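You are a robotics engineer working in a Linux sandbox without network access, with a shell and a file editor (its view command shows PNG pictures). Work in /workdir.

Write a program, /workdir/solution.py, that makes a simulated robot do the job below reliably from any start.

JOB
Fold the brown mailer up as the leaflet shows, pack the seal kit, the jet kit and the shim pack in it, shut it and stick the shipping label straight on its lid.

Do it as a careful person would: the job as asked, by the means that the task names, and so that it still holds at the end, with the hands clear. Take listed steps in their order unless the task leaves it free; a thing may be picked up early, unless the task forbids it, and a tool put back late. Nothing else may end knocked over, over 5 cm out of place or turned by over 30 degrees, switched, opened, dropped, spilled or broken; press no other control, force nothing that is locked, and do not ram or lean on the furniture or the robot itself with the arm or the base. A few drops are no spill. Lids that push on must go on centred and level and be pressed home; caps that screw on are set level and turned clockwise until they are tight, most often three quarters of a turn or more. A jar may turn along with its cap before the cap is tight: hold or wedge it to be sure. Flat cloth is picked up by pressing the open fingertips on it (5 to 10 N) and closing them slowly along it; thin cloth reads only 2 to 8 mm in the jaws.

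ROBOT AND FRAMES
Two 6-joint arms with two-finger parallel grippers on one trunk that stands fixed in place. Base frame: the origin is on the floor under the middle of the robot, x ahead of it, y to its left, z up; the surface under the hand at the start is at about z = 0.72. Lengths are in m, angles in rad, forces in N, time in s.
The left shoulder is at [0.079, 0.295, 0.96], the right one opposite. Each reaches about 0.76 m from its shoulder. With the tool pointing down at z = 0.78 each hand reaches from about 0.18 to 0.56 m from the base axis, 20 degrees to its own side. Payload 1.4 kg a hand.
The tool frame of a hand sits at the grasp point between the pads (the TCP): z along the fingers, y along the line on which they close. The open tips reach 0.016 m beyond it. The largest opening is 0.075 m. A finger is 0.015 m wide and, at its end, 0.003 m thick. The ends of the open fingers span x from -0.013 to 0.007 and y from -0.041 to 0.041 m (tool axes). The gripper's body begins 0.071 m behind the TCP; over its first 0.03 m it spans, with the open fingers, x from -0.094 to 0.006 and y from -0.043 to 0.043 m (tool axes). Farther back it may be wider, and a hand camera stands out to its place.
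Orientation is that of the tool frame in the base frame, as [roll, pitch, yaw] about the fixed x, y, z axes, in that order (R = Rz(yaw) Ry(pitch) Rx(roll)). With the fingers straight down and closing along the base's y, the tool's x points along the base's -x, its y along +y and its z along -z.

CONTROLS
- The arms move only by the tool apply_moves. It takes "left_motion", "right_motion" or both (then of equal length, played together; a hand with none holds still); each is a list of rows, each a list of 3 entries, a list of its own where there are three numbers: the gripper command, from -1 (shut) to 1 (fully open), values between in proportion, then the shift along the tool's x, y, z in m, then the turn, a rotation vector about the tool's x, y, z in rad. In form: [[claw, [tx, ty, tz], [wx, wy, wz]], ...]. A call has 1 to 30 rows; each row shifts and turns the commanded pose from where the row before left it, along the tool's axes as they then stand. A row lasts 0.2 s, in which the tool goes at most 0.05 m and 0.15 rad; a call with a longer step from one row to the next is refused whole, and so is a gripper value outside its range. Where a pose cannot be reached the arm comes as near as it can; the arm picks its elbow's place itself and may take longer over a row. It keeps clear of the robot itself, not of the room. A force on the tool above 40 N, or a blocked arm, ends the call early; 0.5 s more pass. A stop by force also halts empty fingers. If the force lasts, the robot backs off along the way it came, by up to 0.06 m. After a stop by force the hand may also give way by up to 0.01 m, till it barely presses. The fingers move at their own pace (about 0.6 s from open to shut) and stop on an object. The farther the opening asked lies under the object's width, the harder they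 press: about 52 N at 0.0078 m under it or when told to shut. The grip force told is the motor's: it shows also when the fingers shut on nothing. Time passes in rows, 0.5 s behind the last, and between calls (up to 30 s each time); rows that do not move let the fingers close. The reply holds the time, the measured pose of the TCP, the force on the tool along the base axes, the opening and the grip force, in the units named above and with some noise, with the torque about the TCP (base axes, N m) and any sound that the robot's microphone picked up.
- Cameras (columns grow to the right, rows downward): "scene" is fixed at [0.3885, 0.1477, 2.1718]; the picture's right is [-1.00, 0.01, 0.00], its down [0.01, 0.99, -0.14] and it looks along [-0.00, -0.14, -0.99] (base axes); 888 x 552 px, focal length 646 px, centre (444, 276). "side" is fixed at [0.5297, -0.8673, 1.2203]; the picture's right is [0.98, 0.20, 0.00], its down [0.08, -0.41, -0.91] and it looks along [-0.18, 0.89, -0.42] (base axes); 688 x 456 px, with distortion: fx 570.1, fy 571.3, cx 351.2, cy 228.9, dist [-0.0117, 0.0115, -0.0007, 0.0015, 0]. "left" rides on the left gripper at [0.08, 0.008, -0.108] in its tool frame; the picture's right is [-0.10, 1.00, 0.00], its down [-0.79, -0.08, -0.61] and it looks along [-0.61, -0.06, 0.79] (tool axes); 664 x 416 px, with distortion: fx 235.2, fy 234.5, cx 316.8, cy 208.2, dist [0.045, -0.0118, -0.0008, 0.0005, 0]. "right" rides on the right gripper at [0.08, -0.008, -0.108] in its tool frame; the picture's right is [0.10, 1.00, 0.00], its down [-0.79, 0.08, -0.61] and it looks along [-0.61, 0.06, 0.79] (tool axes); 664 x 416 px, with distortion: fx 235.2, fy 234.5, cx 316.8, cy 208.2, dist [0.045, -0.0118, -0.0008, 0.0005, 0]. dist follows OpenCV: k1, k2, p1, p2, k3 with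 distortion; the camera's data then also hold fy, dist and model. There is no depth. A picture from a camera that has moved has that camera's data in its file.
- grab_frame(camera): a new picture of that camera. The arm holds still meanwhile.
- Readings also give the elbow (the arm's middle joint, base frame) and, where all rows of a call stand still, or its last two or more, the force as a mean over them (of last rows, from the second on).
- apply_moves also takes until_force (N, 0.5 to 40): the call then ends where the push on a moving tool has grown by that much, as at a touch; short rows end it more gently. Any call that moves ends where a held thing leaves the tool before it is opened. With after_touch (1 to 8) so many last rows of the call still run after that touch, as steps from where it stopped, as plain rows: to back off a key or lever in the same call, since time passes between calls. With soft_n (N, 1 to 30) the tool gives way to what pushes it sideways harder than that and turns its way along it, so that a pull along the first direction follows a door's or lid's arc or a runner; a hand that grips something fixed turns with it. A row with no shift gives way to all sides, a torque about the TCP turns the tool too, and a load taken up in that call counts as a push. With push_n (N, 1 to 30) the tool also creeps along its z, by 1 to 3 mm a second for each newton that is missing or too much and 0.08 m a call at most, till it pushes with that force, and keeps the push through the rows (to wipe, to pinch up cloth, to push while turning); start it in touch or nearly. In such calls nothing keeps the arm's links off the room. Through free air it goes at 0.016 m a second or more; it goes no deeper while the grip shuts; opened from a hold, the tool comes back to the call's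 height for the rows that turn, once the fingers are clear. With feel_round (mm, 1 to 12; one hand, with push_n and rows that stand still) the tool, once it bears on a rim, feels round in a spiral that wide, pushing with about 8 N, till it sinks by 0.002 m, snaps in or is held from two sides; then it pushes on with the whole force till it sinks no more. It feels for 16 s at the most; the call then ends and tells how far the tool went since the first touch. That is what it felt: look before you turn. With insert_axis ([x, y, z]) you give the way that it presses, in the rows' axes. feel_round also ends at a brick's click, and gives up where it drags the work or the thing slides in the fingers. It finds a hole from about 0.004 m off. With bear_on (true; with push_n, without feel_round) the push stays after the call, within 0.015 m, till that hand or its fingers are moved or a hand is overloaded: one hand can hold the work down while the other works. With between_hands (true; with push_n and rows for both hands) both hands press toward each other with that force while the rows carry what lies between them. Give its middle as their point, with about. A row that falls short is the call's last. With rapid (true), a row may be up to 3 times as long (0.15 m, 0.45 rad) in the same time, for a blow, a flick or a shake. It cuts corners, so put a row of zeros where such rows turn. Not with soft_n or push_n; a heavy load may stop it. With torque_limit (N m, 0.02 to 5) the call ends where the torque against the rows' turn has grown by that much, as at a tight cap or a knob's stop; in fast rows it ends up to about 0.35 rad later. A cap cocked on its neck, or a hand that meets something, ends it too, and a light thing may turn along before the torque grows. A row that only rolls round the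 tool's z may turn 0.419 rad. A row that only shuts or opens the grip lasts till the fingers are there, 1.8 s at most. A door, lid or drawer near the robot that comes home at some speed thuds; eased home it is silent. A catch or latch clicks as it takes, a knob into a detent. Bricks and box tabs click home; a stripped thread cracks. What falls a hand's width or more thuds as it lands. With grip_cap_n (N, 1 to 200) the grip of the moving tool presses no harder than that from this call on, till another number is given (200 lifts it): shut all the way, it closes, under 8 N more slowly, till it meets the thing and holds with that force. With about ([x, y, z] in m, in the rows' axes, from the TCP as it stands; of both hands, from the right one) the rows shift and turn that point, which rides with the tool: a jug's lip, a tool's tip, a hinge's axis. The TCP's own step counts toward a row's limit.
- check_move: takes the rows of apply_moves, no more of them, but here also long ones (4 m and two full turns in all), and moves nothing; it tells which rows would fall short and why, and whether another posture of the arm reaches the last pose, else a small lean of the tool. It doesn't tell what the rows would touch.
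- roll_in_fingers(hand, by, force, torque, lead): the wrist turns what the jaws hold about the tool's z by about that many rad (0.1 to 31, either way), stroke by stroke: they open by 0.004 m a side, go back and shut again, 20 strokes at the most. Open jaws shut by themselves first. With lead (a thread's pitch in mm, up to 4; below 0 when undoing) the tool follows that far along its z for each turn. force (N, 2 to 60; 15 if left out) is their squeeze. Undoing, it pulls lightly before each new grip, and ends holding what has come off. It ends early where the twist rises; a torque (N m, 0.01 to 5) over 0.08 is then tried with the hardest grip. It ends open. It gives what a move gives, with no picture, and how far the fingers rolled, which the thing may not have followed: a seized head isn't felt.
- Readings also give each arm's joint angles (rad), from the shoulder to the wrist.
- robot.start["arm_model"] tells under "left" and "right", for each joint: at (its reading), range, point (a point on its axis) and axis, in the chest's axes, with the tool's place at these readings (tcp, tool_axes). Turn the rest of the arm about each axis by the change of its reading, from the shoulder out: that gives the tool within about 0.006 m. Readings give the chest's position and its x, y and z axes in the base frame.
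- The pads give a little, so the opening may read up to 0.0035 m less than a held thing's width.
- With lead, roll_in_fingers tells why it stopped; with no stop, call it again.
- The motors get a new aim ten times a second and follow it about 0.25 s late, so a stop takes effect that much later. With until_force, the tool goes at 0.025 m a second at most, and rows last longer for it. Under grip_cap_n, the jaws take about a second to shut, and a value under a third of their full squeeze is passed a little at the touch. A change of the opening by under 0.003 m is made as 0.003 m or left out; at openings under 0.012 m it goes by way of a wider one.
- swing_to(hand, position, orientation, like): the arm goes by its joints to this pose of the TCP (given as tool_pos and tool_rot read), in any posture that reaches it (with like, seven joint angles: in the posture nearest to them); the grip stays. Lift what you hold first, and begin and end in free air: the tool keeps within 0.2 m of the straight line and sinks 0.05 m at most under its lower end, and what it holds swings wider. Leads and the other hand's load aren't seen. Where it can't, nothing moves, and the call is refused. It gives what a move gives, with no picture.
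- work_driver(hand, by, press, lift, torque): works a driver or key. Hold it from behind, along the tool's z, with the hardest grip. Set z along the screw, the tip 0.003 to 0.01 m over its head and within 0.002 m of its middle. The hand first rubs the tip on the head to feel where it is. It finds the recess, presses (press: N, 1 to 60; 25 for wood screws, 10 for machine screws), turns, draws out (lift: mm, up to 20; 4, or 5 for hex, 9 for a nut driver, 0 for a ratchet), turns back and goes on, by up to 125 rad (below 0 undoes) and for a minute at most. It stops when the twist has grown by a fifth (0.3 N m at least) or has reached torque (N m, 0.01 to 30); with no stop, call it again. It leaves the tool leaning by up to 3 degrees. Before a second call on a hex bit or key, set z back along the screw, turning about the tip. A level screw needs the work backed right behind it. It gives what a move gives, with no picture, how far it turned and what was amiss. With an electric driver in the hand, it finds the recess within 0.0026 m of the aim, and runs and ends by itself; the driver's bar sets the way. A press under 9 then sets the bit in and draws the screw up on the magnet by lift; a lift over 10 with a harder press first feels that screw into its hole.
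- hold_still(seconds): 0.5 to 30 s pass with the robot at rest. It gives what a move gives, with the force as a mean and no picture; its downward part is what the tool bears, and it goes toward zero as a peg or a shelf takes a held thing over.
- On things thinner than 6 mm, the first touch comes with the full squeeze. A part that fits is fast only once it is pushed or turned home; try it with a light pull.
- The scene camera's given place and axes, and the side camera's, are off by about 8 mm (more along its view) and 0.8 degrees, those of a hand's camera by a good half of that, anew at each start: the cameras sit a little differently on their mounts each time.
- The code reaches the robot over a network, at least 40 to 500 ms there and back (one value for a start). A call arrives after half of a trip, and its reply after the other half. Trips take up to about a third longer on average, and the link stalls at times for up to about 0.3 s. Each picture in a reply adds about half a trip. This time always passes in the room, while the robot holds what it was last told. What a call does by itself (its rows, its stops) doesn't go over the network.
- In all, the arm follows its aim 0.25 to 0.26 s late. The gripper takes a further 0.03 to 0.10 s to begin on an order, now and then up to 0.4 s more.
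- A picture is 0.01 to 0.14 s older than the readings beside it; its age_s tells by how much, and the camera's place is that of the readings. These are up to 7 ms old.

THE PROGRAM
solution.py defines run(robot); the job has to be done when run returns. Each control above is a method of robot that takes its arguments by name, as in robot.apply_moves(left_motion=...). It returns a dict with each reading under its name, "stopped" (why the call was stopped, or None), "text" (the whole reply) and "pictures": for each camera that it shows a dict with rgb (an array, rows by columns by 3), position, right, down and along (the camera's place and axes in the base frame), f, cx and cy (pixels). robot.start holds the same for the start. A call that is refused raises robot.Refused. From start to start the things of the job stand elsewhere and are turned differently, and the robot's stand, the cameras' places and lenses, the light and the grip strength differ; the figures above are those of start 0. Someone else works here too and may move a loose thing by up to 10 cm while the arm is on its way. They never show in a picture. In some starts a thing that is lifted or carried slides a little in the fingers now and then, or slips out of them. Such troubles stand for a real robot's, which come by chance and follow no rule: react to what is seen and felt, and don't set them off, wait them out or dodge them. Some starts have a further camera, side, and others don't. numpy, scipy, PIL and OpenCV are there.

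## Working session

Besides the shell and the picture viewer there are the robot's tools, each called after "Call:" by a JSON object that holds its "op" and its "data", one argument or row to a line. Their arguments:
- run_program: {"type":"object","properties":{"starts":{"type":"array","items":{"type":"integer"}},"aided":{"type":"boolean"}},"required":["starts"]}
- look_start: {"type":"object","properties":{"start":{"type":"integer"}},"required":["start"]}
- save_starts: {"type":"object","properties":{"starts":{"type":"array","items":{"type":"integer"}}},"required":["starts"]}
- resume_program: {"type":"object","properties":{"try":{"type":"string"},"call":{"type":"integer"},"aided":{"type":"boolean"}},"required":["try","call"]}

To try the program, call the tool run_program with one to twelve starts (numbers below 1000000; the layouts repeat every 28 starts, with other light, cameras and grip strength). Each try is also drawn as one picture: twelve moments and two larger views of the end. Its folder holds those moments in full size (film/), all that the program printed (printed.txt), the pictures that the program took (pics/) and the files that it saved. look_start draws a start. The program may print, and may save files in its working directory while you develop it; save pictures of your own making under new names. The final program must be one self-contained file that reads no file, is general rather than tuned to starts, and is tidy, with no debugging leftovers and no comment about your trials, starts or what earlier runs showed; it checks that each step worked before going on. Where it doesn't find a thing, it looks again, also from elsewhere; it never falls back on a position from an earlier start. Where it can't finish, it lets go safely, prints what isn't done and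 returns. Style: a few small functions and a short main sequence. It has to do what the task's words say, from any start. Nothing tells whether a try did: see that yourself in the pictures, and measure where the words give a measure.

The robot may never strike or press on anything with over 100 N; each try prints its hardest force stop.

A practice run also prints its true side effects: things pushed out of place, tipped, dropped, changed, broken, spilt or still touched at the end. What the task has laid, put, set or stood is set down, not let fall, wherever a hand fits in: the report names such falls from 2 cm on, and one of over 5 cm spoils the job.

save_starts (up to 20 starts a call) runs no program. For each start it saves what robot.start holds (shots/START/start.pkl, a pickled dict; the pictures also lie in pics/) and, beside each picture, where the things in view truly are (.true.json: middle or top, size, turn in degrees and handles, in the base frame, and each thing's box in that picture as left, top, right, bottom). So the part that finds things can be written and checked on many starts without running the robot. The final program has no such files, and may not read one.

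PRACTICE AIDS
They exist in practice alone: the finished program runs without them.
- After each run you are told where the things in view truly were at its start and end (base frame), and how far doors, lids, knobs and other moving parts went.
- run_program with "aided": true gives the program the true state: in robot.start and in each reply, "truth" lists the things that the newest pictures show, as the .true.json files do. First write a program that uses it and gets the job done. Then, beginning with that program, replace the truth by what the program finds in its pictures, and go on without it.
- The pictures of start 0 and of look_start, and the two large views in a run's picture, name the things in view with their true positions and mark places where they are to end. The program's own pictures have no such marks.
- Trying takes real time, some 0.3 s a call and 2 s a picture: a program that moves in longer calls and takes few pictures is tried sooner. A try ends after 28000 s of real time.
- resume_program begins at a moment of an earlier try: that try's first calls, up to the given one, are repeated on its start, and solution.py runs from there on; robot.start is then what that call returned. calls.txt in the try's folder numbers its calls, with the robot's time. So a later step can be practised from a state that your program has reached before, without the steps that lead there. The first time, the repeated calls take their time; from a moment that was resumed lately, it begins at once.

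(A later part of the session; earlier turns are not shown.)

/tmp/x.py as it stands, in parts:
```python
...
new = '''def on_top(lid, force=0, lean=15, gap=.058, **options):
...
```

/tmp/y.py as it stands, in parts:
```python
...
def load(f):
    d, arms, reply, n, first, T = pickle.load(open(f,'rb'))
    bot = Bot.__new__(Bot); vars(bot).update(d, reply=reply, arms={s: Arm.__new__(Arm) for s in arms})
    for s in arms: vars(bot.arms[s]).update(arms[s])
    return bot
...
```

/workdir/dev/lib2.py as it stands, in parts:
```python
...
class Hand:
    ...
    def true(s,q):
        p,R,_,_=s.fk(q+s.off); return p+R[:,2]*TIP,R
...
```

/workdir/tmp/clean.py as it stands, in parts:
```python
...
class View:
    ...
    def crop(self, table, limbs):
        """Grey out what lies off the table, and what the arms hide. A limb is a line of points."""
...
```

```bash
cd /workdir; cp solution.py tmp/solution_118.py; ls runs/118_start140 runs/118_start140/film; for s in 131 132 133 134 135 136 137 138 139 140 141 142; do echo -n "$s: "; cat runs/118_start$s/printed.txt | cut -c1-80 | tr '\n' ' '; echo; done; head -5 runs/118_start135/calls.txt | cut -c1-200; grep -ci "click" runs/118_start1*/calls.txt; grep -iE "stop" runs/118_start131/calls.txt runs/118_start142/calls.txt | cut -c1-220 | head
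```

```text
runs/118_start140:
calls.txt
film
film.png
pics
printed.txt
solution.py

runs/118_start140/film:
00_0s.png
01_86s.png
02_189s.png
03_354s.png
04_482s.png
05_656s.png
06_735s.png
07_781s.png
08_854s.png
09_954s.png
10_1012s.png
11_1039s.png
131: 
132: 
133: 
134: 
135: Stopped: the mailer does not move. Not done: lay the blank square; crease the in 
136: 
137: 
138: 
139: 
140: 
141: 
142: 
1 3.6 s apply_moves
2 3.7 s grab_frame
3 4.1 s grab_frame
4 4.2 s grab_frame
5 7.8 s apply_moves
runs/118_start131/calls.txt:0
runs/118_start132/calls.txt:0
runs/118_start133/calls.txt:0
runs/118_start134/calls.txt:0
runs/118_start135/calls.txt:0
runs/118_start136/calls.txt:0
runs/118_start137/calls.txt:0
runs/118_start138/calls.txt:0
runs/118_start139/calls.txt:0
runs/118_start140/calls.txt:0
runs/118_start141/calls.txt:0
runs/118_start142/calls.txt:0
```

View /workdir/runs/118_start135/film.png

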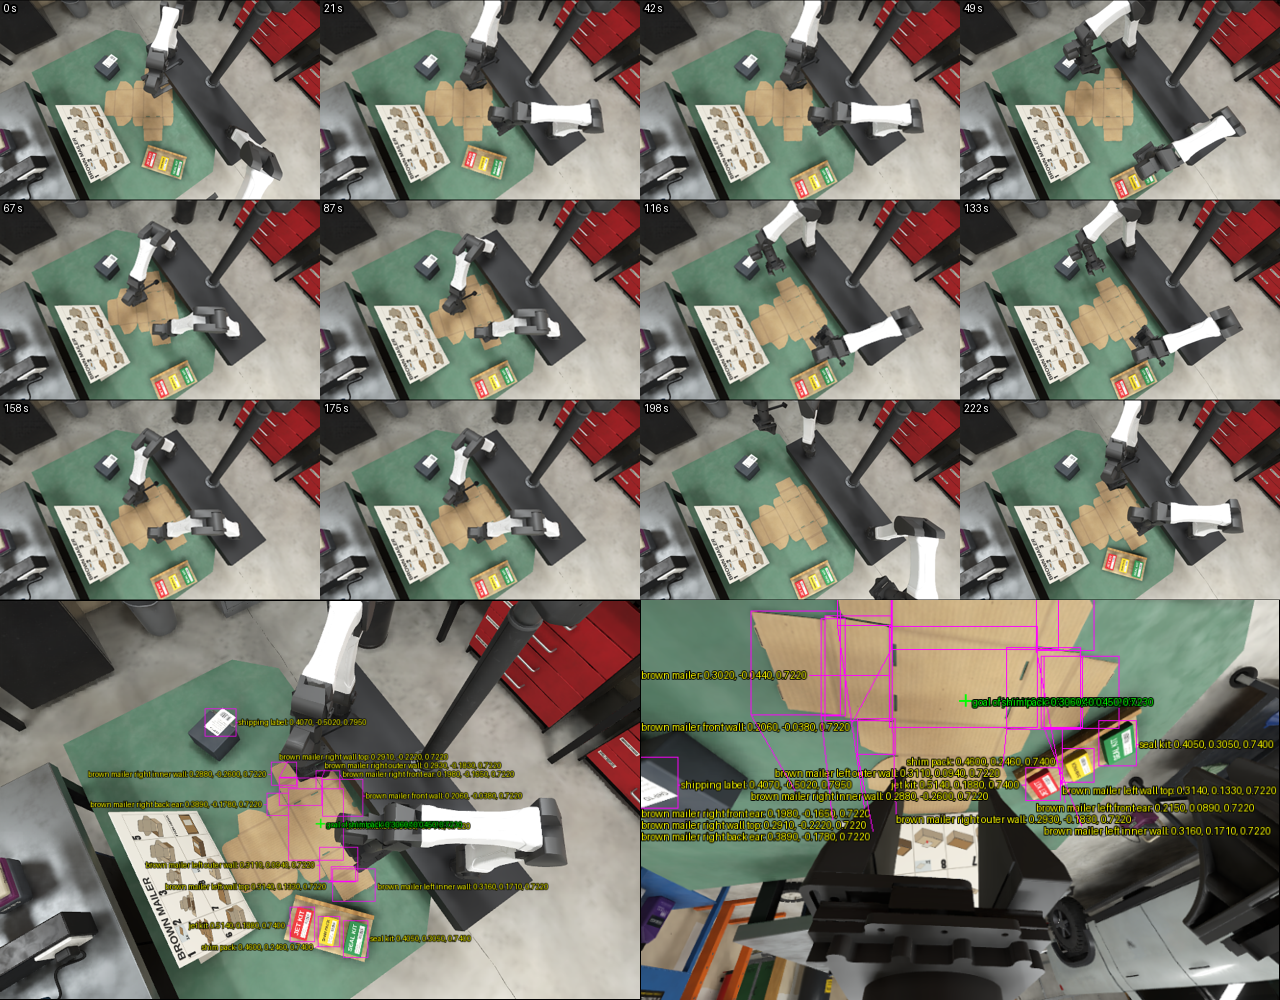

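```bash
cd /workdir; cat src/f_prepare.py
```

```text
# ---------------------------------------------------------------- making ready

def calibrate(bot):
    """Find the blank, and from pictures of it learn where the cameras and the fingertips truly are."""
    views = []
    for u, v, z, R in [(.25, 0, .17, lambda s: along(s, 20)), (.15, 0, .11, lambda s: across(s, 0, 35)),
                       (.18, .12, .12, lambda s: across(s, 0, 20)), (.14, .12, .2, lambda s: along(s, 35, 0, 45)),
                       (.14, .05, .22, lambda s: along(s, 40, 30))]:
        centre = (np.clip(bot.state['x'], .33, .38), np.clip(bot.state['y'], -.08, .02), SQUARE)
        bot.go({s: [at((s * u, v, z), R(s)), at((s * u, v, z), R(s), rows=2)] for s in HAND}, dict.fromkeys(HAND, centre))
        if not views:
            views.append(bot.view())
            pose, _ = search(views[0], views[0].card, outlines({}), (.4, -.05, 0), .3, np.arange(-180, 180, 3), .005, border=3)
            bot.state.update(zip(POSE_SPREAD, pose))
        views += [bot.view(s) for s in HAND]
    state, spread = bot.state, {**POSE_SPREAD, **spread_of('scene', [.01] * 3 + [.8] * 3)}
    for name in HAND.values():
        mount = mount_shift([view for view in views if view.name == name])
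        state.update(spread_of(name, [0] * 7 + [-1, .9, 0, 0, 0, *mount]))
        spread.update(spread_of(name, [.004, .004, .002, .4, .4, .4, .6, .4, .5, 2, 2, 4]))
    bot.state, agreeing = fit(views, state, spread, (30, 30, 20, 12, 8, 5, 3, 3))
    for arm in bot.arms.values():
        fix = corrections(bot.state, arm.name)
        arm.shift, arm.offset = fix[:3], np.radians(fix[6:12])
    bot.table = table_outline(views[0].aim(bot.state))
    return min(agreeing) > 25


def sight(bot, view, name):
    """The pose of that thing, if all of it is in this picture."""
    if name == 'label':
        pose, outline = find_label(view, (.5, -.38, 0), .25, 90), LABEL + FEEDER_TOP * Z
    elif name == 'board':
        pose = board_under_kits(view, bot.state) if bot.board_home is None else find_board(view, bot.state, bot.things[name], .2)
        outline = BOARD[0]
    else:
        pose, outline = find_kit(view, name, (.45, .2, 0), .4), block(*KITS[name], PLANK, PLANK + KIT_HEIGHT)[0]
    return pose if pose is not None and view.shows(place(outline, pose)) else None


def survey(bot, *names):
    """Find these things with the arms in one place after another: by the scene camera, failing that by the hands' cameras."""
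    missing = list(names)
    for s, (x, u) in product((None, -1, 1), ((.26, .11), (.22, .48), (.33, .25))):
        bot.travel({side: at((x, -side * u, .25), rz(SQUARE) @ across(side, 10, 10), .05) for side in HAND})
        view = bot.view(s)
        if s is None:
            bot.table = cv2.convexHull(np.vstack([bot.table, table_outline(view)]))
            view.crop(bot.table, [np.vstack([arm.chain(arm.q)[2], arm.tip(arm.q)[0]]) for arm in bot.arms.values()])
        for name in list(missing):
            pose = sight(bot, view, name)
            if pose is not None:
                bot.things[name] = pose
                missing.remove(name)
        if not missing:
            return
    raise GiveUp(f'the {missing[0]} is not to be seen')


def size_up(bot):
    if not (calibrate(bot) or calibrate(bot)):
        raise GiveUp('the blank is not to be seen')
    survey(bot, 'label', 'board')
    bot.line = np.clip(feeder_side(bot.things['label']) + .31, -.04, .09)


def near(pose, target, distance, angle):
    return np.linalg.norm(pose[:2] - target[:2]) < distance and abs(wrap(pose[2] - target[2])) < angle


def confirmed(bot, name, seen, angle=180):
    """The thing's pose as a hand's camera has seen it from near; failing that, the one on which two surveys agree."""
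    pose = bot.things[name]
    if seen is not None and near(seen, pose, .027, angle):
        return seen
    if name in bot.doubted and near(bot.doubted.pop(name), pose, .008, 4):
        return pose
    bot.doubted[name] = pose
    raise Upset(f'the {name} is not where it was')


def path(pose, target, n=6):
    return np.linspace(pose, [*target[:2], pose[2] + wrap(target[2] - pose[2])], n)


def rail_grip(pose, end, sign, z=.017, gap=0, **options):
    """The left hand at the board's rail, towards that end of it, leaning as far as its reach asks."""
    tip = place((end * .04, RAIL, z), pose) - TABLE * Z
    ray, direction = tip[:2] - shoulder(-1), pose[2] + 90 - sign * 90
    lean = np.interp(np.linalg.norm(ray), [.4, .56], [6, 35])
    ahead = ray @ [cos(direction), sin(direction)] / np.linalg.norm(ray)
    return at(tip, heading(direction, lean * np.clip(3 * ahead, -.5, 1)), gap, **options)


def slide_board(bot, target):
    """Take the board by its rail and slide it there."""
    def ways(end, sign):
        poses = path(bot.things['board'], target)
        over, down = (rail_grip(poses[0], end, sign, z, .036, pace=pace) for z, pace in ((.11, .035), (.017, .015)))
        return [[over, replace(over, rows=2)], [down, replace(down, rows=3), replace(down, gap=0, rows=5)],
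                [rail_grip(pose, end, sign, pace=.015) for pose in [*poses, poses[-1], poses[-1]]],
                [rail_grip(poses[-1], end, sign, z, .036, rows=3) for z in (.017, .12)]]

    def radius(end):
        return np.linalg.norm(rail_grip(bot.things['board'], end, 1).tip[:2] - shoulder(-1))

    outward = 1 if cos(path(bot.things['board'], target, 3)[1, 2] + 10) > 0 else -1
    options = [(end, sign) for sign in (outward, -outward) for end in sorted((1, -1), key=radius)]
    bot.move(-1, bot.rise(-1))
    option = next((option for option in options if bot.can(-1, sum(ways(*option), []), WORLD)), None)
    if option is None:
        raise GiveUp('the board is out of reach')
    bot.move(-1, ways(*option)[0], WORLD)
    seen = confirmed(bot, 'board', find_board(bot.view(-1), bot.state, bot.things['board'], .03), 6)
    rail = rz(seen[2]) @ U                  # the hand's camera may not see both of its ends
    bot.things['board'] = seen = seen - rail * (rail @ (seen - bot.things['board']))
    _, grip, slide, leave = ways(*option)
    bot.move(-1, grip, WORLD, cap=30)
    if not .006 < bot.width(-1) < .018:
        raise Upset('missed the rail')
    if bot.board_home is None:
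        bot.board_home = seen
    bot.things['board'] = target
    bot.move(-1, slide, WORLD)
    pull = np.zeros(3)
    for _ in range(4):
        lag = (slide[-1].tip - place(bot.felt(-1), bot.pose)) * [1, 1, 0]
        if np.linalg.norm(lag) > .006:
            pull += 170 * lag
            bot.move(-1, [replace(slide[-1], force=pull.copy(), rows=3)], WORLD)
    bot.move(-1, [replace(slide[-1], rows=2)] + leave, WORLD, cap=200)


def bring_board(bot, target, distance, angle):
    for tries_left in range(4, -1, -1):
        if near(bot.things['board'], target, distance, angle):
            return
        if not tries_left:
            raise GiveUp('the board does not move')
        try:
            slide_board(bot, target)
        except Upset:
            bot.back_off()
        survey(bot, 'board')


def park_board(bot):
    bring_board(bot, parking(bot.things['board'], bot.line, bot.table), .018, 8)
    bot.look()


def put_board_back(bot):
    if bot.board_home is not None:
        x, y = rim_of(BOARD[0], bot.board_home)
        room = (y + np.maximum(x - .49, 0) * 5).min() - .135
        if room < bot.state['y']:
            bring_mailer(bot, bot.state['x'], room - .005)
        survey(bot, 'board')
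        bring_board(bot, bot.board_home, .02, 10)


def drag(bot, target):
    """Press two closed grippers on the blank, or on the shut box, and slide it there."""
    def stance(s, pose, z=0., **options):
        tip = place(points[s] + z * Z, pose) - TABLE * Z
        out, front = np.interp(s * tip[1], [-.05, .15], [10, 25]), np.interp(tip[0], [.3, .52], [0, 28])
        return at(tip, rz(SQUARE) @ across(s, out, front), 0, **options)

    poses = path(bot.pose, target, 4)
    x, y, yaw = bot.pose
    if bot.state['lid'] > 45:
        points = {s: (s * .085, 0, LID_TOP) for s in HAND}
    elif bot.state['back wall'] > 5:
        points = {s: (s * .145, 0, .003) for s in HAND}
    else:
        points = {s: rz(-yaw) @ (max(.04, .31 - x), -s * .11 - y / 4, .003) for s in HAND}
    ways = {s: bot.rise(s, .12, WORLD) + [stance(s, poses[0], .09), stance(s, poses[0], .012), stance(s, poses[0], pace=.01),
                                          stance(s, poses[0], force=-10 * Z)] for s in HAND}
    bot.go(ways, dict.fromkeys(HAND, WORLD))
    bot.state.update(zip(POSE_SPREAD, poses[-1]))
    pulls, poses = dict.fromkeys(HAND, 0), [*poses[1:], poses[-1]]
    for _ in range(4):
        lags = {s: rz(target[2]) @ (points[s] - bot.felt(s)) * [1, 1, 0] for s in HAND}
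        lags = {s: lag * (np.linalg.norm(lag) > .004) for s, lag in lags.items()}
        if not np.any(list(lags.values())):
            break
        pulls = {s: .8 * pulls[s] + 4 * lag / (np.linalg.norm(lag) + .006) for s, lag in lags.items()}
        bot.go({s: [stance(s, pose, force=pulls[s] - 10 * Z, rows=3, pace=.015) for pose in poses] for s in HAND},
               dict.fromkeys(HAND, WORLD))
        poses = poses[-1:]


def bring_mailer(bot, x, y=None):
    target = np.array([x, bot.line if y is None else y, SQUARE])
    bot.until(lambda: near(bot.pose, target, .012, 3.5), lambda: drag(bot, target), [], 'the mailer does not move', 7)


def table_front(bot):
    return next(x for x in np.arange(.05, .4, .004) if cv2.pointPolygonTest(bot.table, (x, bot.line), False) > 0)
```

```bash
cd /workdir; python - <<'EOF'
from PIL import Image, ImageDraw
import glob
S=[131,132,133,134,136,137,138,139,140,141,142]
print([Image.open(sorted(glob.glob(f'runs/118_start{s}/film/*.png'))[-1]).size for s in S[:2]])
W,H=420,280
m=Image.new('RGB',(W*3,H*4))
for i,s in enumerate(S):
    im=Image.open(sorted(glob.glob(f'runs/118_start{s}/film/*.png'))[-1]).convert('RGB')
    w,h=im.size
    im=im.crop((int(w*.15),int(h*.15),int(w*.8),int(h*.95))).resize((W,H),Image.LANCZOS)
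    ImageDraw.Draw(im).text((4,4),str(s),fill='yellow')
    m.paste(im,(i%3*W,i//3*H))
m.save('tmp/ends118.png')
EOF
```

```text
[(640, 400), (640, 400)]
```

View /workdir/tmp/ends118.png

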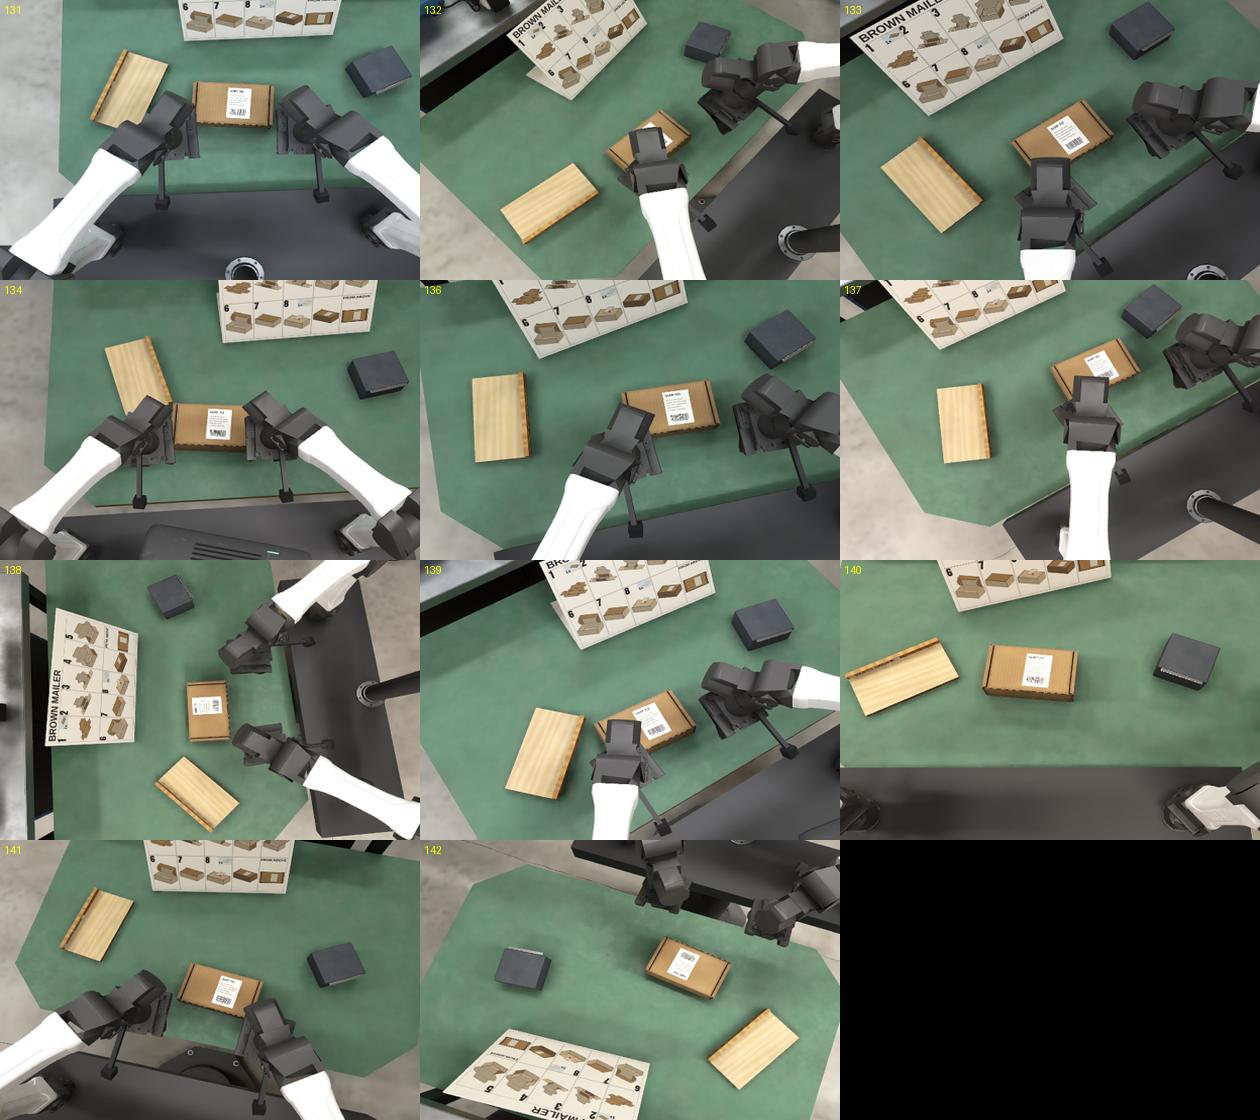

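```bash
cd /workdir; awk '{printf "%s:%s%s ", $1,$2,substr($4,1,1)}' runs/118_start135/calls.txt | cut -c1-1500; echo; ls runs/118_start135/pics | grep png | tr '\n' ' '; python - <<'EOF'
from PIL import Image, ImageDraw
import glob
fs=sorted(glob.glob('runs/118_start135/pics/*_scene.png'))
fs=fs[-12:]
W,H=420,300
m=Image.new('RGB',(W*3,H*4))
for i,f in enumerate(fs):
    im=Image.open(f).convert('RGB'); w,h=im.size
    im=im.crop((int(w*.25),int(h*.15),int(w*.75),int(h*.75))).resize((W,H),Image.LANCZOS)
    ImageDraw.Draw(im).text((4,4),f.split('/')[-1],fill='yellow')
    m.paste(im,(i%3*W,i//3*H))
m.save('tmp/s135.png')
EOF
```

```text
1:3.6a 2:3.7g 3:4.1g 4:4.2g 5:7.8a 6:7.9g 7:8.0g 8:9.8a 9:9.9g 10:10.0g 11:12.7a 12:12.7g 13:12.8g 14:15.9a 15:15.9g 16:16.1g 17:21.4a 18:21.5g 19:22.8a 20:22.9c 21:25.3a 22:25.4g 23:30.1a 24:33.3a 25:34.5a 26:35.7a 27:36.8a 28:39.2a 29:42.4a 30:42.5g 31:46.1a 32:46.1g 33:49.1a 34:49.2g 35:51.6a 36:51.6g 37:55.4a 38:55.4g 39:55.5g 40:55.6g 41:60.6a 42:62.8a 43:63.6s 44:64.4s 45:67.4a 46:68.6a 47:71.6a 48:72.7a 49:76.3a 50:76.4g 51:76.5g 52:76.6g 53:81.6a 54:84.6a 55:85.8a 56:86.6s 57:87.4s 58:90.4a 59:91.6a 60:94.6a 61:95.8a 62:99.4a 63:99.4g 64:99.6g 65:99.7g 66:104.6a 67:107.6a 68:108.8a 69:110.0a 70:111.2a 71:116.0a 72:116.1g 73:116.2g 74:116.3g 75:121.4a 76:124.4a 77:125.7a 78:126.9a 79:128.1a 80:132.9a 81:132.9g 82:133.1g 83:133.2g 84:138.1a 85:141.1a 86:142.2a 87:143.4a 88:144.6a 89:149.4a 90:149.5g 91:149.6g 92:149.7g 93:154.6a 94:157.7a 95:158.8a 96:160.0a 97:161.2a 98:166.0a 99:166.1g 100:166.2g 101:166.3g 102:171.2a 103:174.2a 104:175.4a 105:176.5a 106:177.7a 107:182.6a 108:182.6g 109:182.7g 110:182.8g 111:186.3a 112:187.1a 113:190.1a 114:190.9a 115:194.3a 116:194.3g 117:197.9a 118:197.9g 119:200.8a 120:200.9g 121:203.2a 122:203.3g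 123:204.2a 124:204.3c 125:206.9a 126:206.9g 127:211.8a 128:215.0a 129:216.2a 130:219.0a 131:222.2a 132:222.2g 

000_left.png 000_right.png 000_scene.png 000_side.png 002_scene.png 003_right.png 004_left.png 006_right.png 007_left.png 010_right.png 011_left.png 013_right.png 014_left.png 017_right.png 018_left.png 021_scene.png 025_left.png 036_scene.png 038_scene.png 040_scene.png 042_left.png 045_scene.png 046_right.png 047_left.png 060_scene.png 061_right.png 062_left.png 076_scene.png 077_right.png 078_left.png 087_scene.png 088_right.png 089_left.png 098_scene.png 099_right.png 100_left.png 109_scene.png 110_right.png 111_left.png 120_scene.png 121_right.png 122_left.png 130_scene.png 131_right.png 132_left.png 139_scene.png 141_scene.png 143_scene.png 145_left.png 149_left.png 156_scene.png 
```

View /workdir/tmp/s135.png

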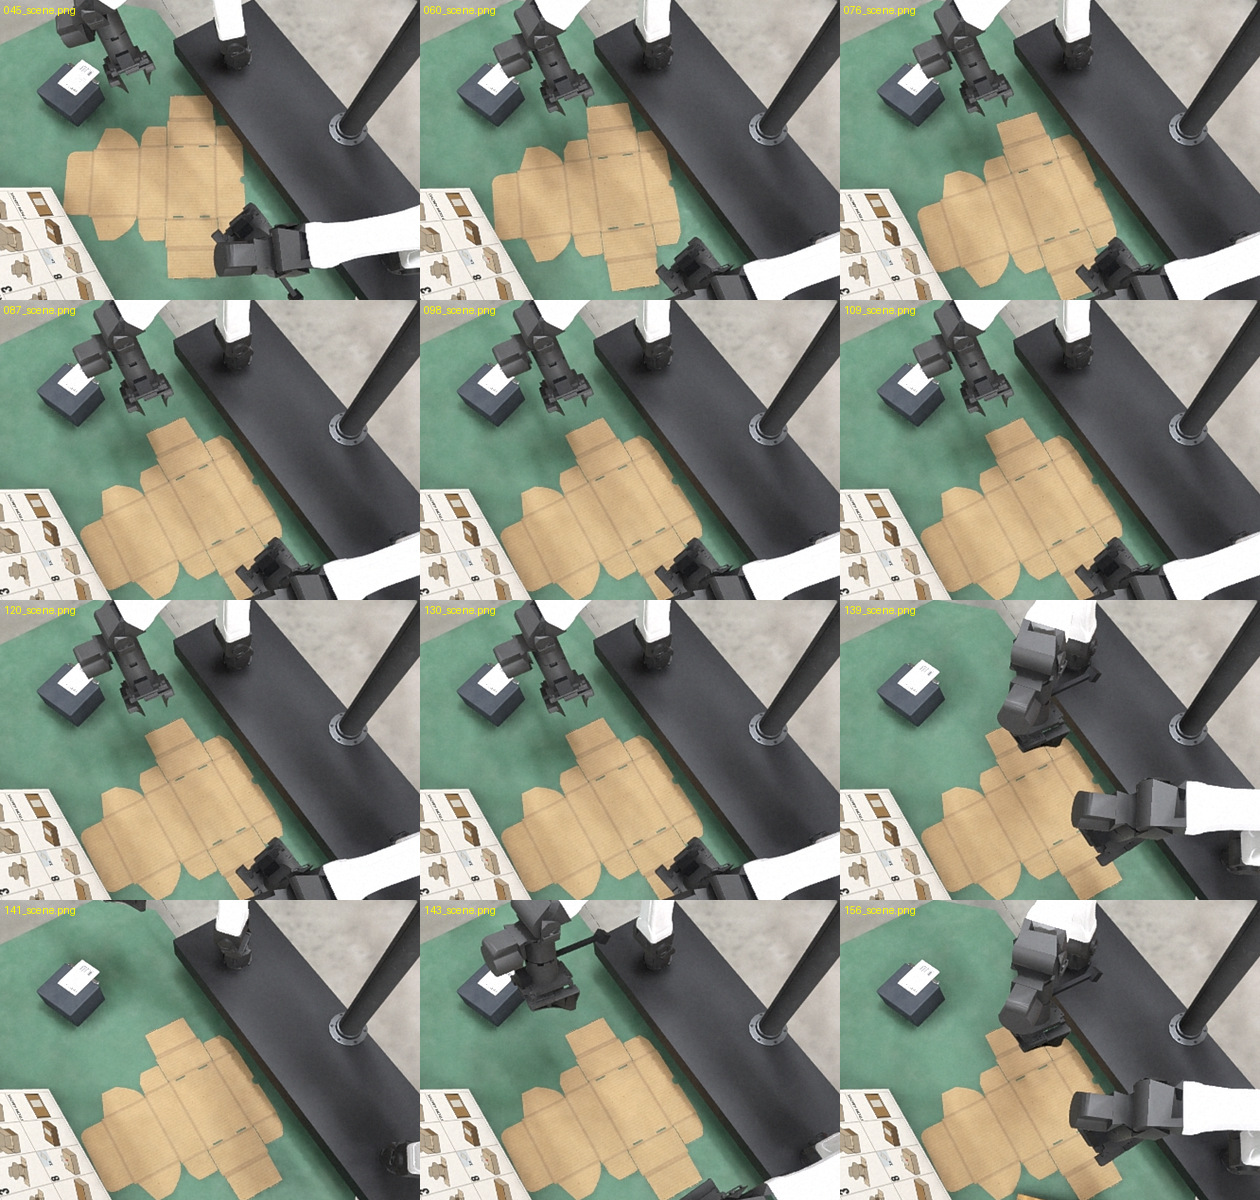

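```bash
cd /workdir; ls -d runs/*_start23 runs/*_start51 runs/*_start79 runs/*_start107 2>/dev/null | tr '\n' ' '; for r in $(ls -d runs/*_start23 runs/*_start51 2>/dev/null); do if grep -q "==== 2 " $r/log.txt 2>/dev/null; then echo == $r; grep CAL $r/log.txt | sed 's/.*line/line/'; dev/lg $(basename $r) 2 | cut -c1-150 | head -24; fi; done | tail -50
```

```text
runs/071_start23 runs/074_start23 runs/075_start23 runs/079_start23 runs/081_start23 runs/083_start23 runs/094_start23 runs/095_start23 runs/096_start23 runs/097_start23 runs/098_start23 runs/099_start23 runs/100_start23 runs/101_start23 runs/102_start23 runs/103_start23 runs/104_start23 runs/110_start107 runs/111_start107 ==== 2 lay the blank square call 30 sim 46 real 75
34 51s drag:934 R 51,78,4 e3,2,1 F-2,1,10 w0 L -141,-40,4 e-2,-1,1 F0,0,11 w0 M3,3,1/-0
35 54s drag:943 R 88,40,5 e40,-36,2 F8,-4,18 w0 L -134,-24,3 e6,15,0 F4,4,9 w0 M42,-23,2/-24
36 !! drag:943  left hand out of reach, approached as far as the arm can: row 3 (row 3: the arm would meet the robot's body; short by 0.003 m and 0.01
   raise a move fell short drag:943
38 UPSET drag:943 a move fell short M32,-18,2/-19
   LOOK#1 pic20 316,-67/-109.0 moved -19,-27/-19.0 err -1,4/-0.0
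47 74s drag:934 R 74,69,5 e-1,1,2 F0,3,11 w0 L -134,-5,4 e-1,-2,1 F-1,-2,9 w0 M4,2,1/0
48 77s drag:943 R 96,38,4 e21,-30,1 F6,-4,18 w0 L -127,6,4 e6,10,1 F3,3,8 w0 M16,-16,1/-15
49 78s drag:943 R 85,53,5 e10,-16,2 F7,-10,12 w0 L -135,-2,3 e-2,1,-0 F2,4,13 w0 M11,-13,1/-11
50 79s drag:943 R 56,109,10 e-19,41,7 F0,2,0 w0 L -136,-3,4 e-3,0,1 F3,3,11 w0 M10,-11,2/-10
51 80s drag:943 R 60,101,5 e-15,33,2 F-1,3,4 w0 L -136,-3,4 e-3,1,1 F1,0,10 w0 M10,-11,1/-10
   LOOK#2 pic23 321,-46/-100.4 moved -14,-6/-10.4 err -0,4/0.6
56 90s drag:934 R 90,58,4 e0,1,1 F2,-2,12 w0 L -126,17,4 e1,-0,1 F1,1,11 w0 M4,1,1/-1
57 93s drag:943 R 103,28,4 e13,-29,1 F4,-6,16 w0 L -119,23,3 e8,6,0 F5,3,9 w0 M10,-13,1/-10
58 94s drag:943 R 94,50,5 e4,-7,2 F2,-5,7 w0 L -126,19,4 e0,2,1 F4,3,11 w0 M6,-8,2/-6
59 96s drag:943 R 78,94,8 e-11,36,5 F-0,-1,1 w0 L -128,17,4 e-1,-0,1 F2,4,12 w0 M5,-6,2/-5
60 97s drag:943 R 80,90,5 e-9,33,2 F-1,4,4 w0 L -128,18,4 e-1,1,1 F2,1,12 w0 M5,-6,1/-5
   LOOK#3 pic26 327,-41/-95.2 moved -8,-1/-5.2 err -0,4/-0.2
65 107s drag:934 R 97,49,4 e1,0,1 F1,-2,11 w0 L -123,28,4 e-0,-1,1 F0,3,12 w0 M4,1,1/0
66 110s drag:943 R 102,34,4 e6,-15,1 F2,-5,14 w0 L -122,30,4 e2,1,1 F3,2,11 w0 M5,-8,1/-5
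67 111s drag:943 R 102,35,5 e6,-14,2 F3,-7,14 w0 L -121,31,4 e2,2,1 F2,2,9 w0 M5,-8,1/-5
68 112s drag:943 R 95,56,6 e-1,7,3 F1,0,1 w0 L -123,30,4 e0,1,1 F1,0,13 w0 M4,-3,2/-3
69 113s drag:943 R 89,81,7 e-7,33,4 F-0,4,2 w0 L -123,31,4 e0,2,1 F0,-1,11 w0 M4,-3,1/-3
== runs/095_start23
line -0.040 front 0.190
==== 2 lay the blank square call 30 sim 45 real 107
34 50s drag:939 R 52,78,3 e4,1,0 F-1,0,12 w0 L -142,-41,4 e-2,-2,1 F0,-1,10 w0 M3,3,1/-0
35 53s drag:948 R 88,40,4 e40,-36,1 F9,-4,18 w0 L -136,-24,3 e4,14,0 F4,4,10 w0 M41,-22,2/-24
36 54s drag:948 R 65,55,5 e17,-21,2 F7,-6,15 w0 L -144,-36,3 e-4,2,0 F2,4,10 w0 M32,-18,1/-20
37 56s drag:948 R 27,103,7 e-20,27,4 F2,-2,2 w0 L -143,-37,4 e-4,1,1 F-1,4,13 w0 M29,-12,2/-17
38 57s drag:948 R 26,105,6 e-22,29,3 F-1,4,3 w0 L -144,-37,4 e-4,1,1 F1,4,12 w0 M29,-12,1/-17
   LOOK#1 pic20 317,-66/-108.1 moved -18,-26/-18.1 err -1,4/-0.1
43 67s drag:939 R 78,68,4 e1,1,1 F1,-2,13 w0 L -135,-1,4 e-2,1,1 F-1,-2,11 w0 M4,2,1/0
44 70s drag:948 R 97,38,4 e21,-29,1 F7,-5,17 w0 L -126,10,4 e7,11,1 F4,4,10 w0 M16,-14,1/-13
45 71s drag:948 R 80,61,5 e3,-6,2 F4,-7,11 w0 L -137,-2,3 e-4,-1,0 F3,3,10 w0 M9,-11,1/-9
46 72s drag:948 R 79,65,5 e3,-3,2 F5,-10,11 w0 L -136,-2,4 e-3,-1,1 F1,-0,12 w0 M9,-11,1/-8
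   LOOK#2 pic23 323,-44/-98.0 moved -12,-4/-8.0 err -1,5/-0.0
51 82s drag:939 R 93,56,4 e1,3,1 F-1,1,11 w0 L -128,23,4 e-3,1,1 F2,3,11 w0 M5,1,1/0
52 85s drag:948 R 102,31,4 e10,-22,1 F4,-6,15 w0 L -120,28,4 e5,6,1 F4,3,10 w0 M9,-11,1/-8
53 86s drag:948 R 100,38,5 e7,-15,2 F3,-4,15 w0 L -123,26,4 e3,3,1 F3,4,8 w0 M7,-10,1/-7
54 87s drag:948 R 81,95,7 e-12,41,4 F-0,1,2 w0 L -127,20,4 e-1,-2,1 F4,5,10 w0 M5,-10,1/-5
55 88s drag:948 R 80,90,5 e-12,37,2 F-2,4,3 w0 L -127,20,4 e-1,-2,1 F2,2,11 w0 M4,-10,1/-6
   LOOK#3 pic26 321,-40/-96.2 moved -14,0/-6.2 err -1,4/0.8
60 98s drag:939 R 99,50,4 e4,-1,1 F1,-3,10 w0 L -127,27,4 e-3,1,1 F-0,3,12 w0 M4,1,1/-1
61 101s drag:948 R 102,26,4 e7,-24,1 F3,-5,15 w0 L -125,28,4 e-2,1,1 F-0,1,10 w0 M4,-13,1/-7
62 102s drag:948 R 103,28,4 e8,-23,1 F4,-10,15 w0 L -125,28,4 e-2,1,1 F2,1,10 w0 M4,-13,1/-6
63 103s drag:948 R 101,41,5 e5,-9,2 F3,-8,9 w0 L -125,28,4 e-2,1,1 F-0,2,12 w0 M5,-7,1/-4
64 104s drag:948 R 81,104,14 e-14,53,11 F0,-2,3 w0 L -126,28,5 e-2,2,2 F0,1,11 w0 M5,-6,1/-3
   LOOK#4 pic29 327,-41/-93.5 moved -8,-1/-3.5 err -1,4/0.5
```

```bash
cd /workdir; cat src/d_find.py | sed -n 1,96p | grep -nE "^def |^[A-Z_]+ =" ; grep -n "def front_wall_x" -A4 src/g_fold.py; grep -n "def table_outline" -A16 src/*.py; ls shots | head -40 | tr '\n' ' '; python - <<'EOF'
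import json,glob
f=glob.glob('/workdir/shots/23/pics/*scene*.true.json')+glob.glob('/workdir/shots/23/*scene*.true.json')
print(f)
if f:
    t=json.load(open(f[0])); t=t if isinstance(t,list) else t.get('things',t)
    print([x['name'] for x in t if 'mailer' not in x['name']])
EOF
```

```text
3:def block(length, width, z0, z1, v=0.):
9:KITS = {'seal kit': (.09, .052), 'jet kit': (.085, .05), 'shim pack': (.075, .045)}     # length, width
11:BOARD = block(.24, .13, 0, PLANK) + block(.24, .012, 0, .028, RAIL)
12:LABEL = rectangle(-.045, .045, -.03, .03)
13:FEEDER = rectangle(-.022, .097, -.06, .06)  # seen from the label, whose x points into the feeder
14:FEEDER_TOP = .075
17:def colour(view, thing):
27:def locate(view, image, polygons, near, span, yaws, height, border=2):
33:def find_kit(view, kit, near, span, floor=PLANK):
39:def find_board(view, state, near, span):
47:def board_under_kits(view, state):
56:def find_label(view, near, span, swing, ground='feeder', shape=LABEL + FEEDER_TOP * Z, border=4, least=1):
64:def table_outline(view):
72:def rim_of(outline, pose):
76:def feeder_side(label):
82:def parking(board, line, table):
115:def front_wall_x(bot):
116-    """Where the blank must lie for a finger to reach the table in front of it."""
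117-    return max(.4, table_front(bot) + .16)
118-
119-
src/d_find.py:64:def table_outline(view):
src/d_find.py-65-    """The convex outline of the green top."""
src/d_find.py-66-    grid = np.stack(np.broadcast_arrays(np.arange(.05, .8, .005), np.arange(-.9, .9, .005)[:, None], TABLE), -1)
src/d_find.py-67-    green = (sample(view.tint, view.project(grid)) < -.14).astype(np.uint8)
src/d_find.py-68-    _, parts, stats, _ = cv2.connectedComponentsWithStats(cv2.morphologyEx(green, cv2.MORPH_OPEN, np.ones((5, 5))))
src/d_find.py-69-    return cv2.convexHull(grid[(parts > 0) & (stats[parts, cv2.CC_STAT_AREA] > 600)][:, :2].astype(np.float32))
src/d_find.py-70-
src/d_find.py-71-
src/d_find.py-72-def rim_of(outline, pose):
src/d_find.py-73-    return place(np.linspace(outline, np.roll(outline, 1, 0), 7).reshape(-1, 3), pose).T[:2]
src/d_find.py-74-
src/d_find.py-75-
src/d_find.py-76-def feeder_side(label):
src/d_find.py-77-    """The y up to which the feeder is in the way of the folding."""
src/d_find.py-78-    x, y = rim_of(FEEDER, label)
src/d_find.py-79-    return (y - np.maximum(x - .5, 0)).max()
src/d_find.py-80-
0 1 10 11 12 13 14 15 16 17 18 19 2 20 21 22 23 24 25 26 27 28 29 3 30 31 32 33 34 35 36 37 38 39 4 40 41 42 43 44 ['/workdir/shots/23/pics/000_scene.true.json']
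['seal kit', 'jet kit', 'shim pack', 'shipping label']
```

```bash
cd /workdir; for s in 131 135 142; do cmp solution.py runs/118_start$s/solution.py && echo "same as run 118/$s"; done; echo "file access / leftovers:"; grep -nE "open\(|pickle|truth|imread|imwrite|np\.(load|save)|TODO|OPT\b|harness" solution.py; echo "prints:"; grep -n "print(" solution.py; echo "trial words in comments:"; grep -nEi "(#|\"\"\").*\b(trial|run [0-9]|start [0-9]|layout|earlier|debug)" solution.py; grep -E "^(import|from) " solution.py | tr '\n' ';'; echo; echo "interrupted moves per try:"; for s in $(seq 131 142); do echo -n "$s:$(( $(grep -c swing_to runs/118_start$s/calls.txt) / 2 )) "; done
```

```text
same as run 118/131
same as run 118/135
same as run 118/142
file access / leftovers:
prints:
1724:            print(f'Stopped: {reason}. Not done:', '; '.join(name for name, _ in steps[i:]))
trial words in comments:
import re;from contextlib import suppress;from dataclasses import dataclass, replace;from functools import partial;from itertools import product;import cv2;import numpy as np;from scipy.spatial.transform import Rotation;
interrupted moves per try:
131:7 132:0 133:1 134:1 135:2 136:1 137:1 138:4 139:2 140:3 141:5 142:3 
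```

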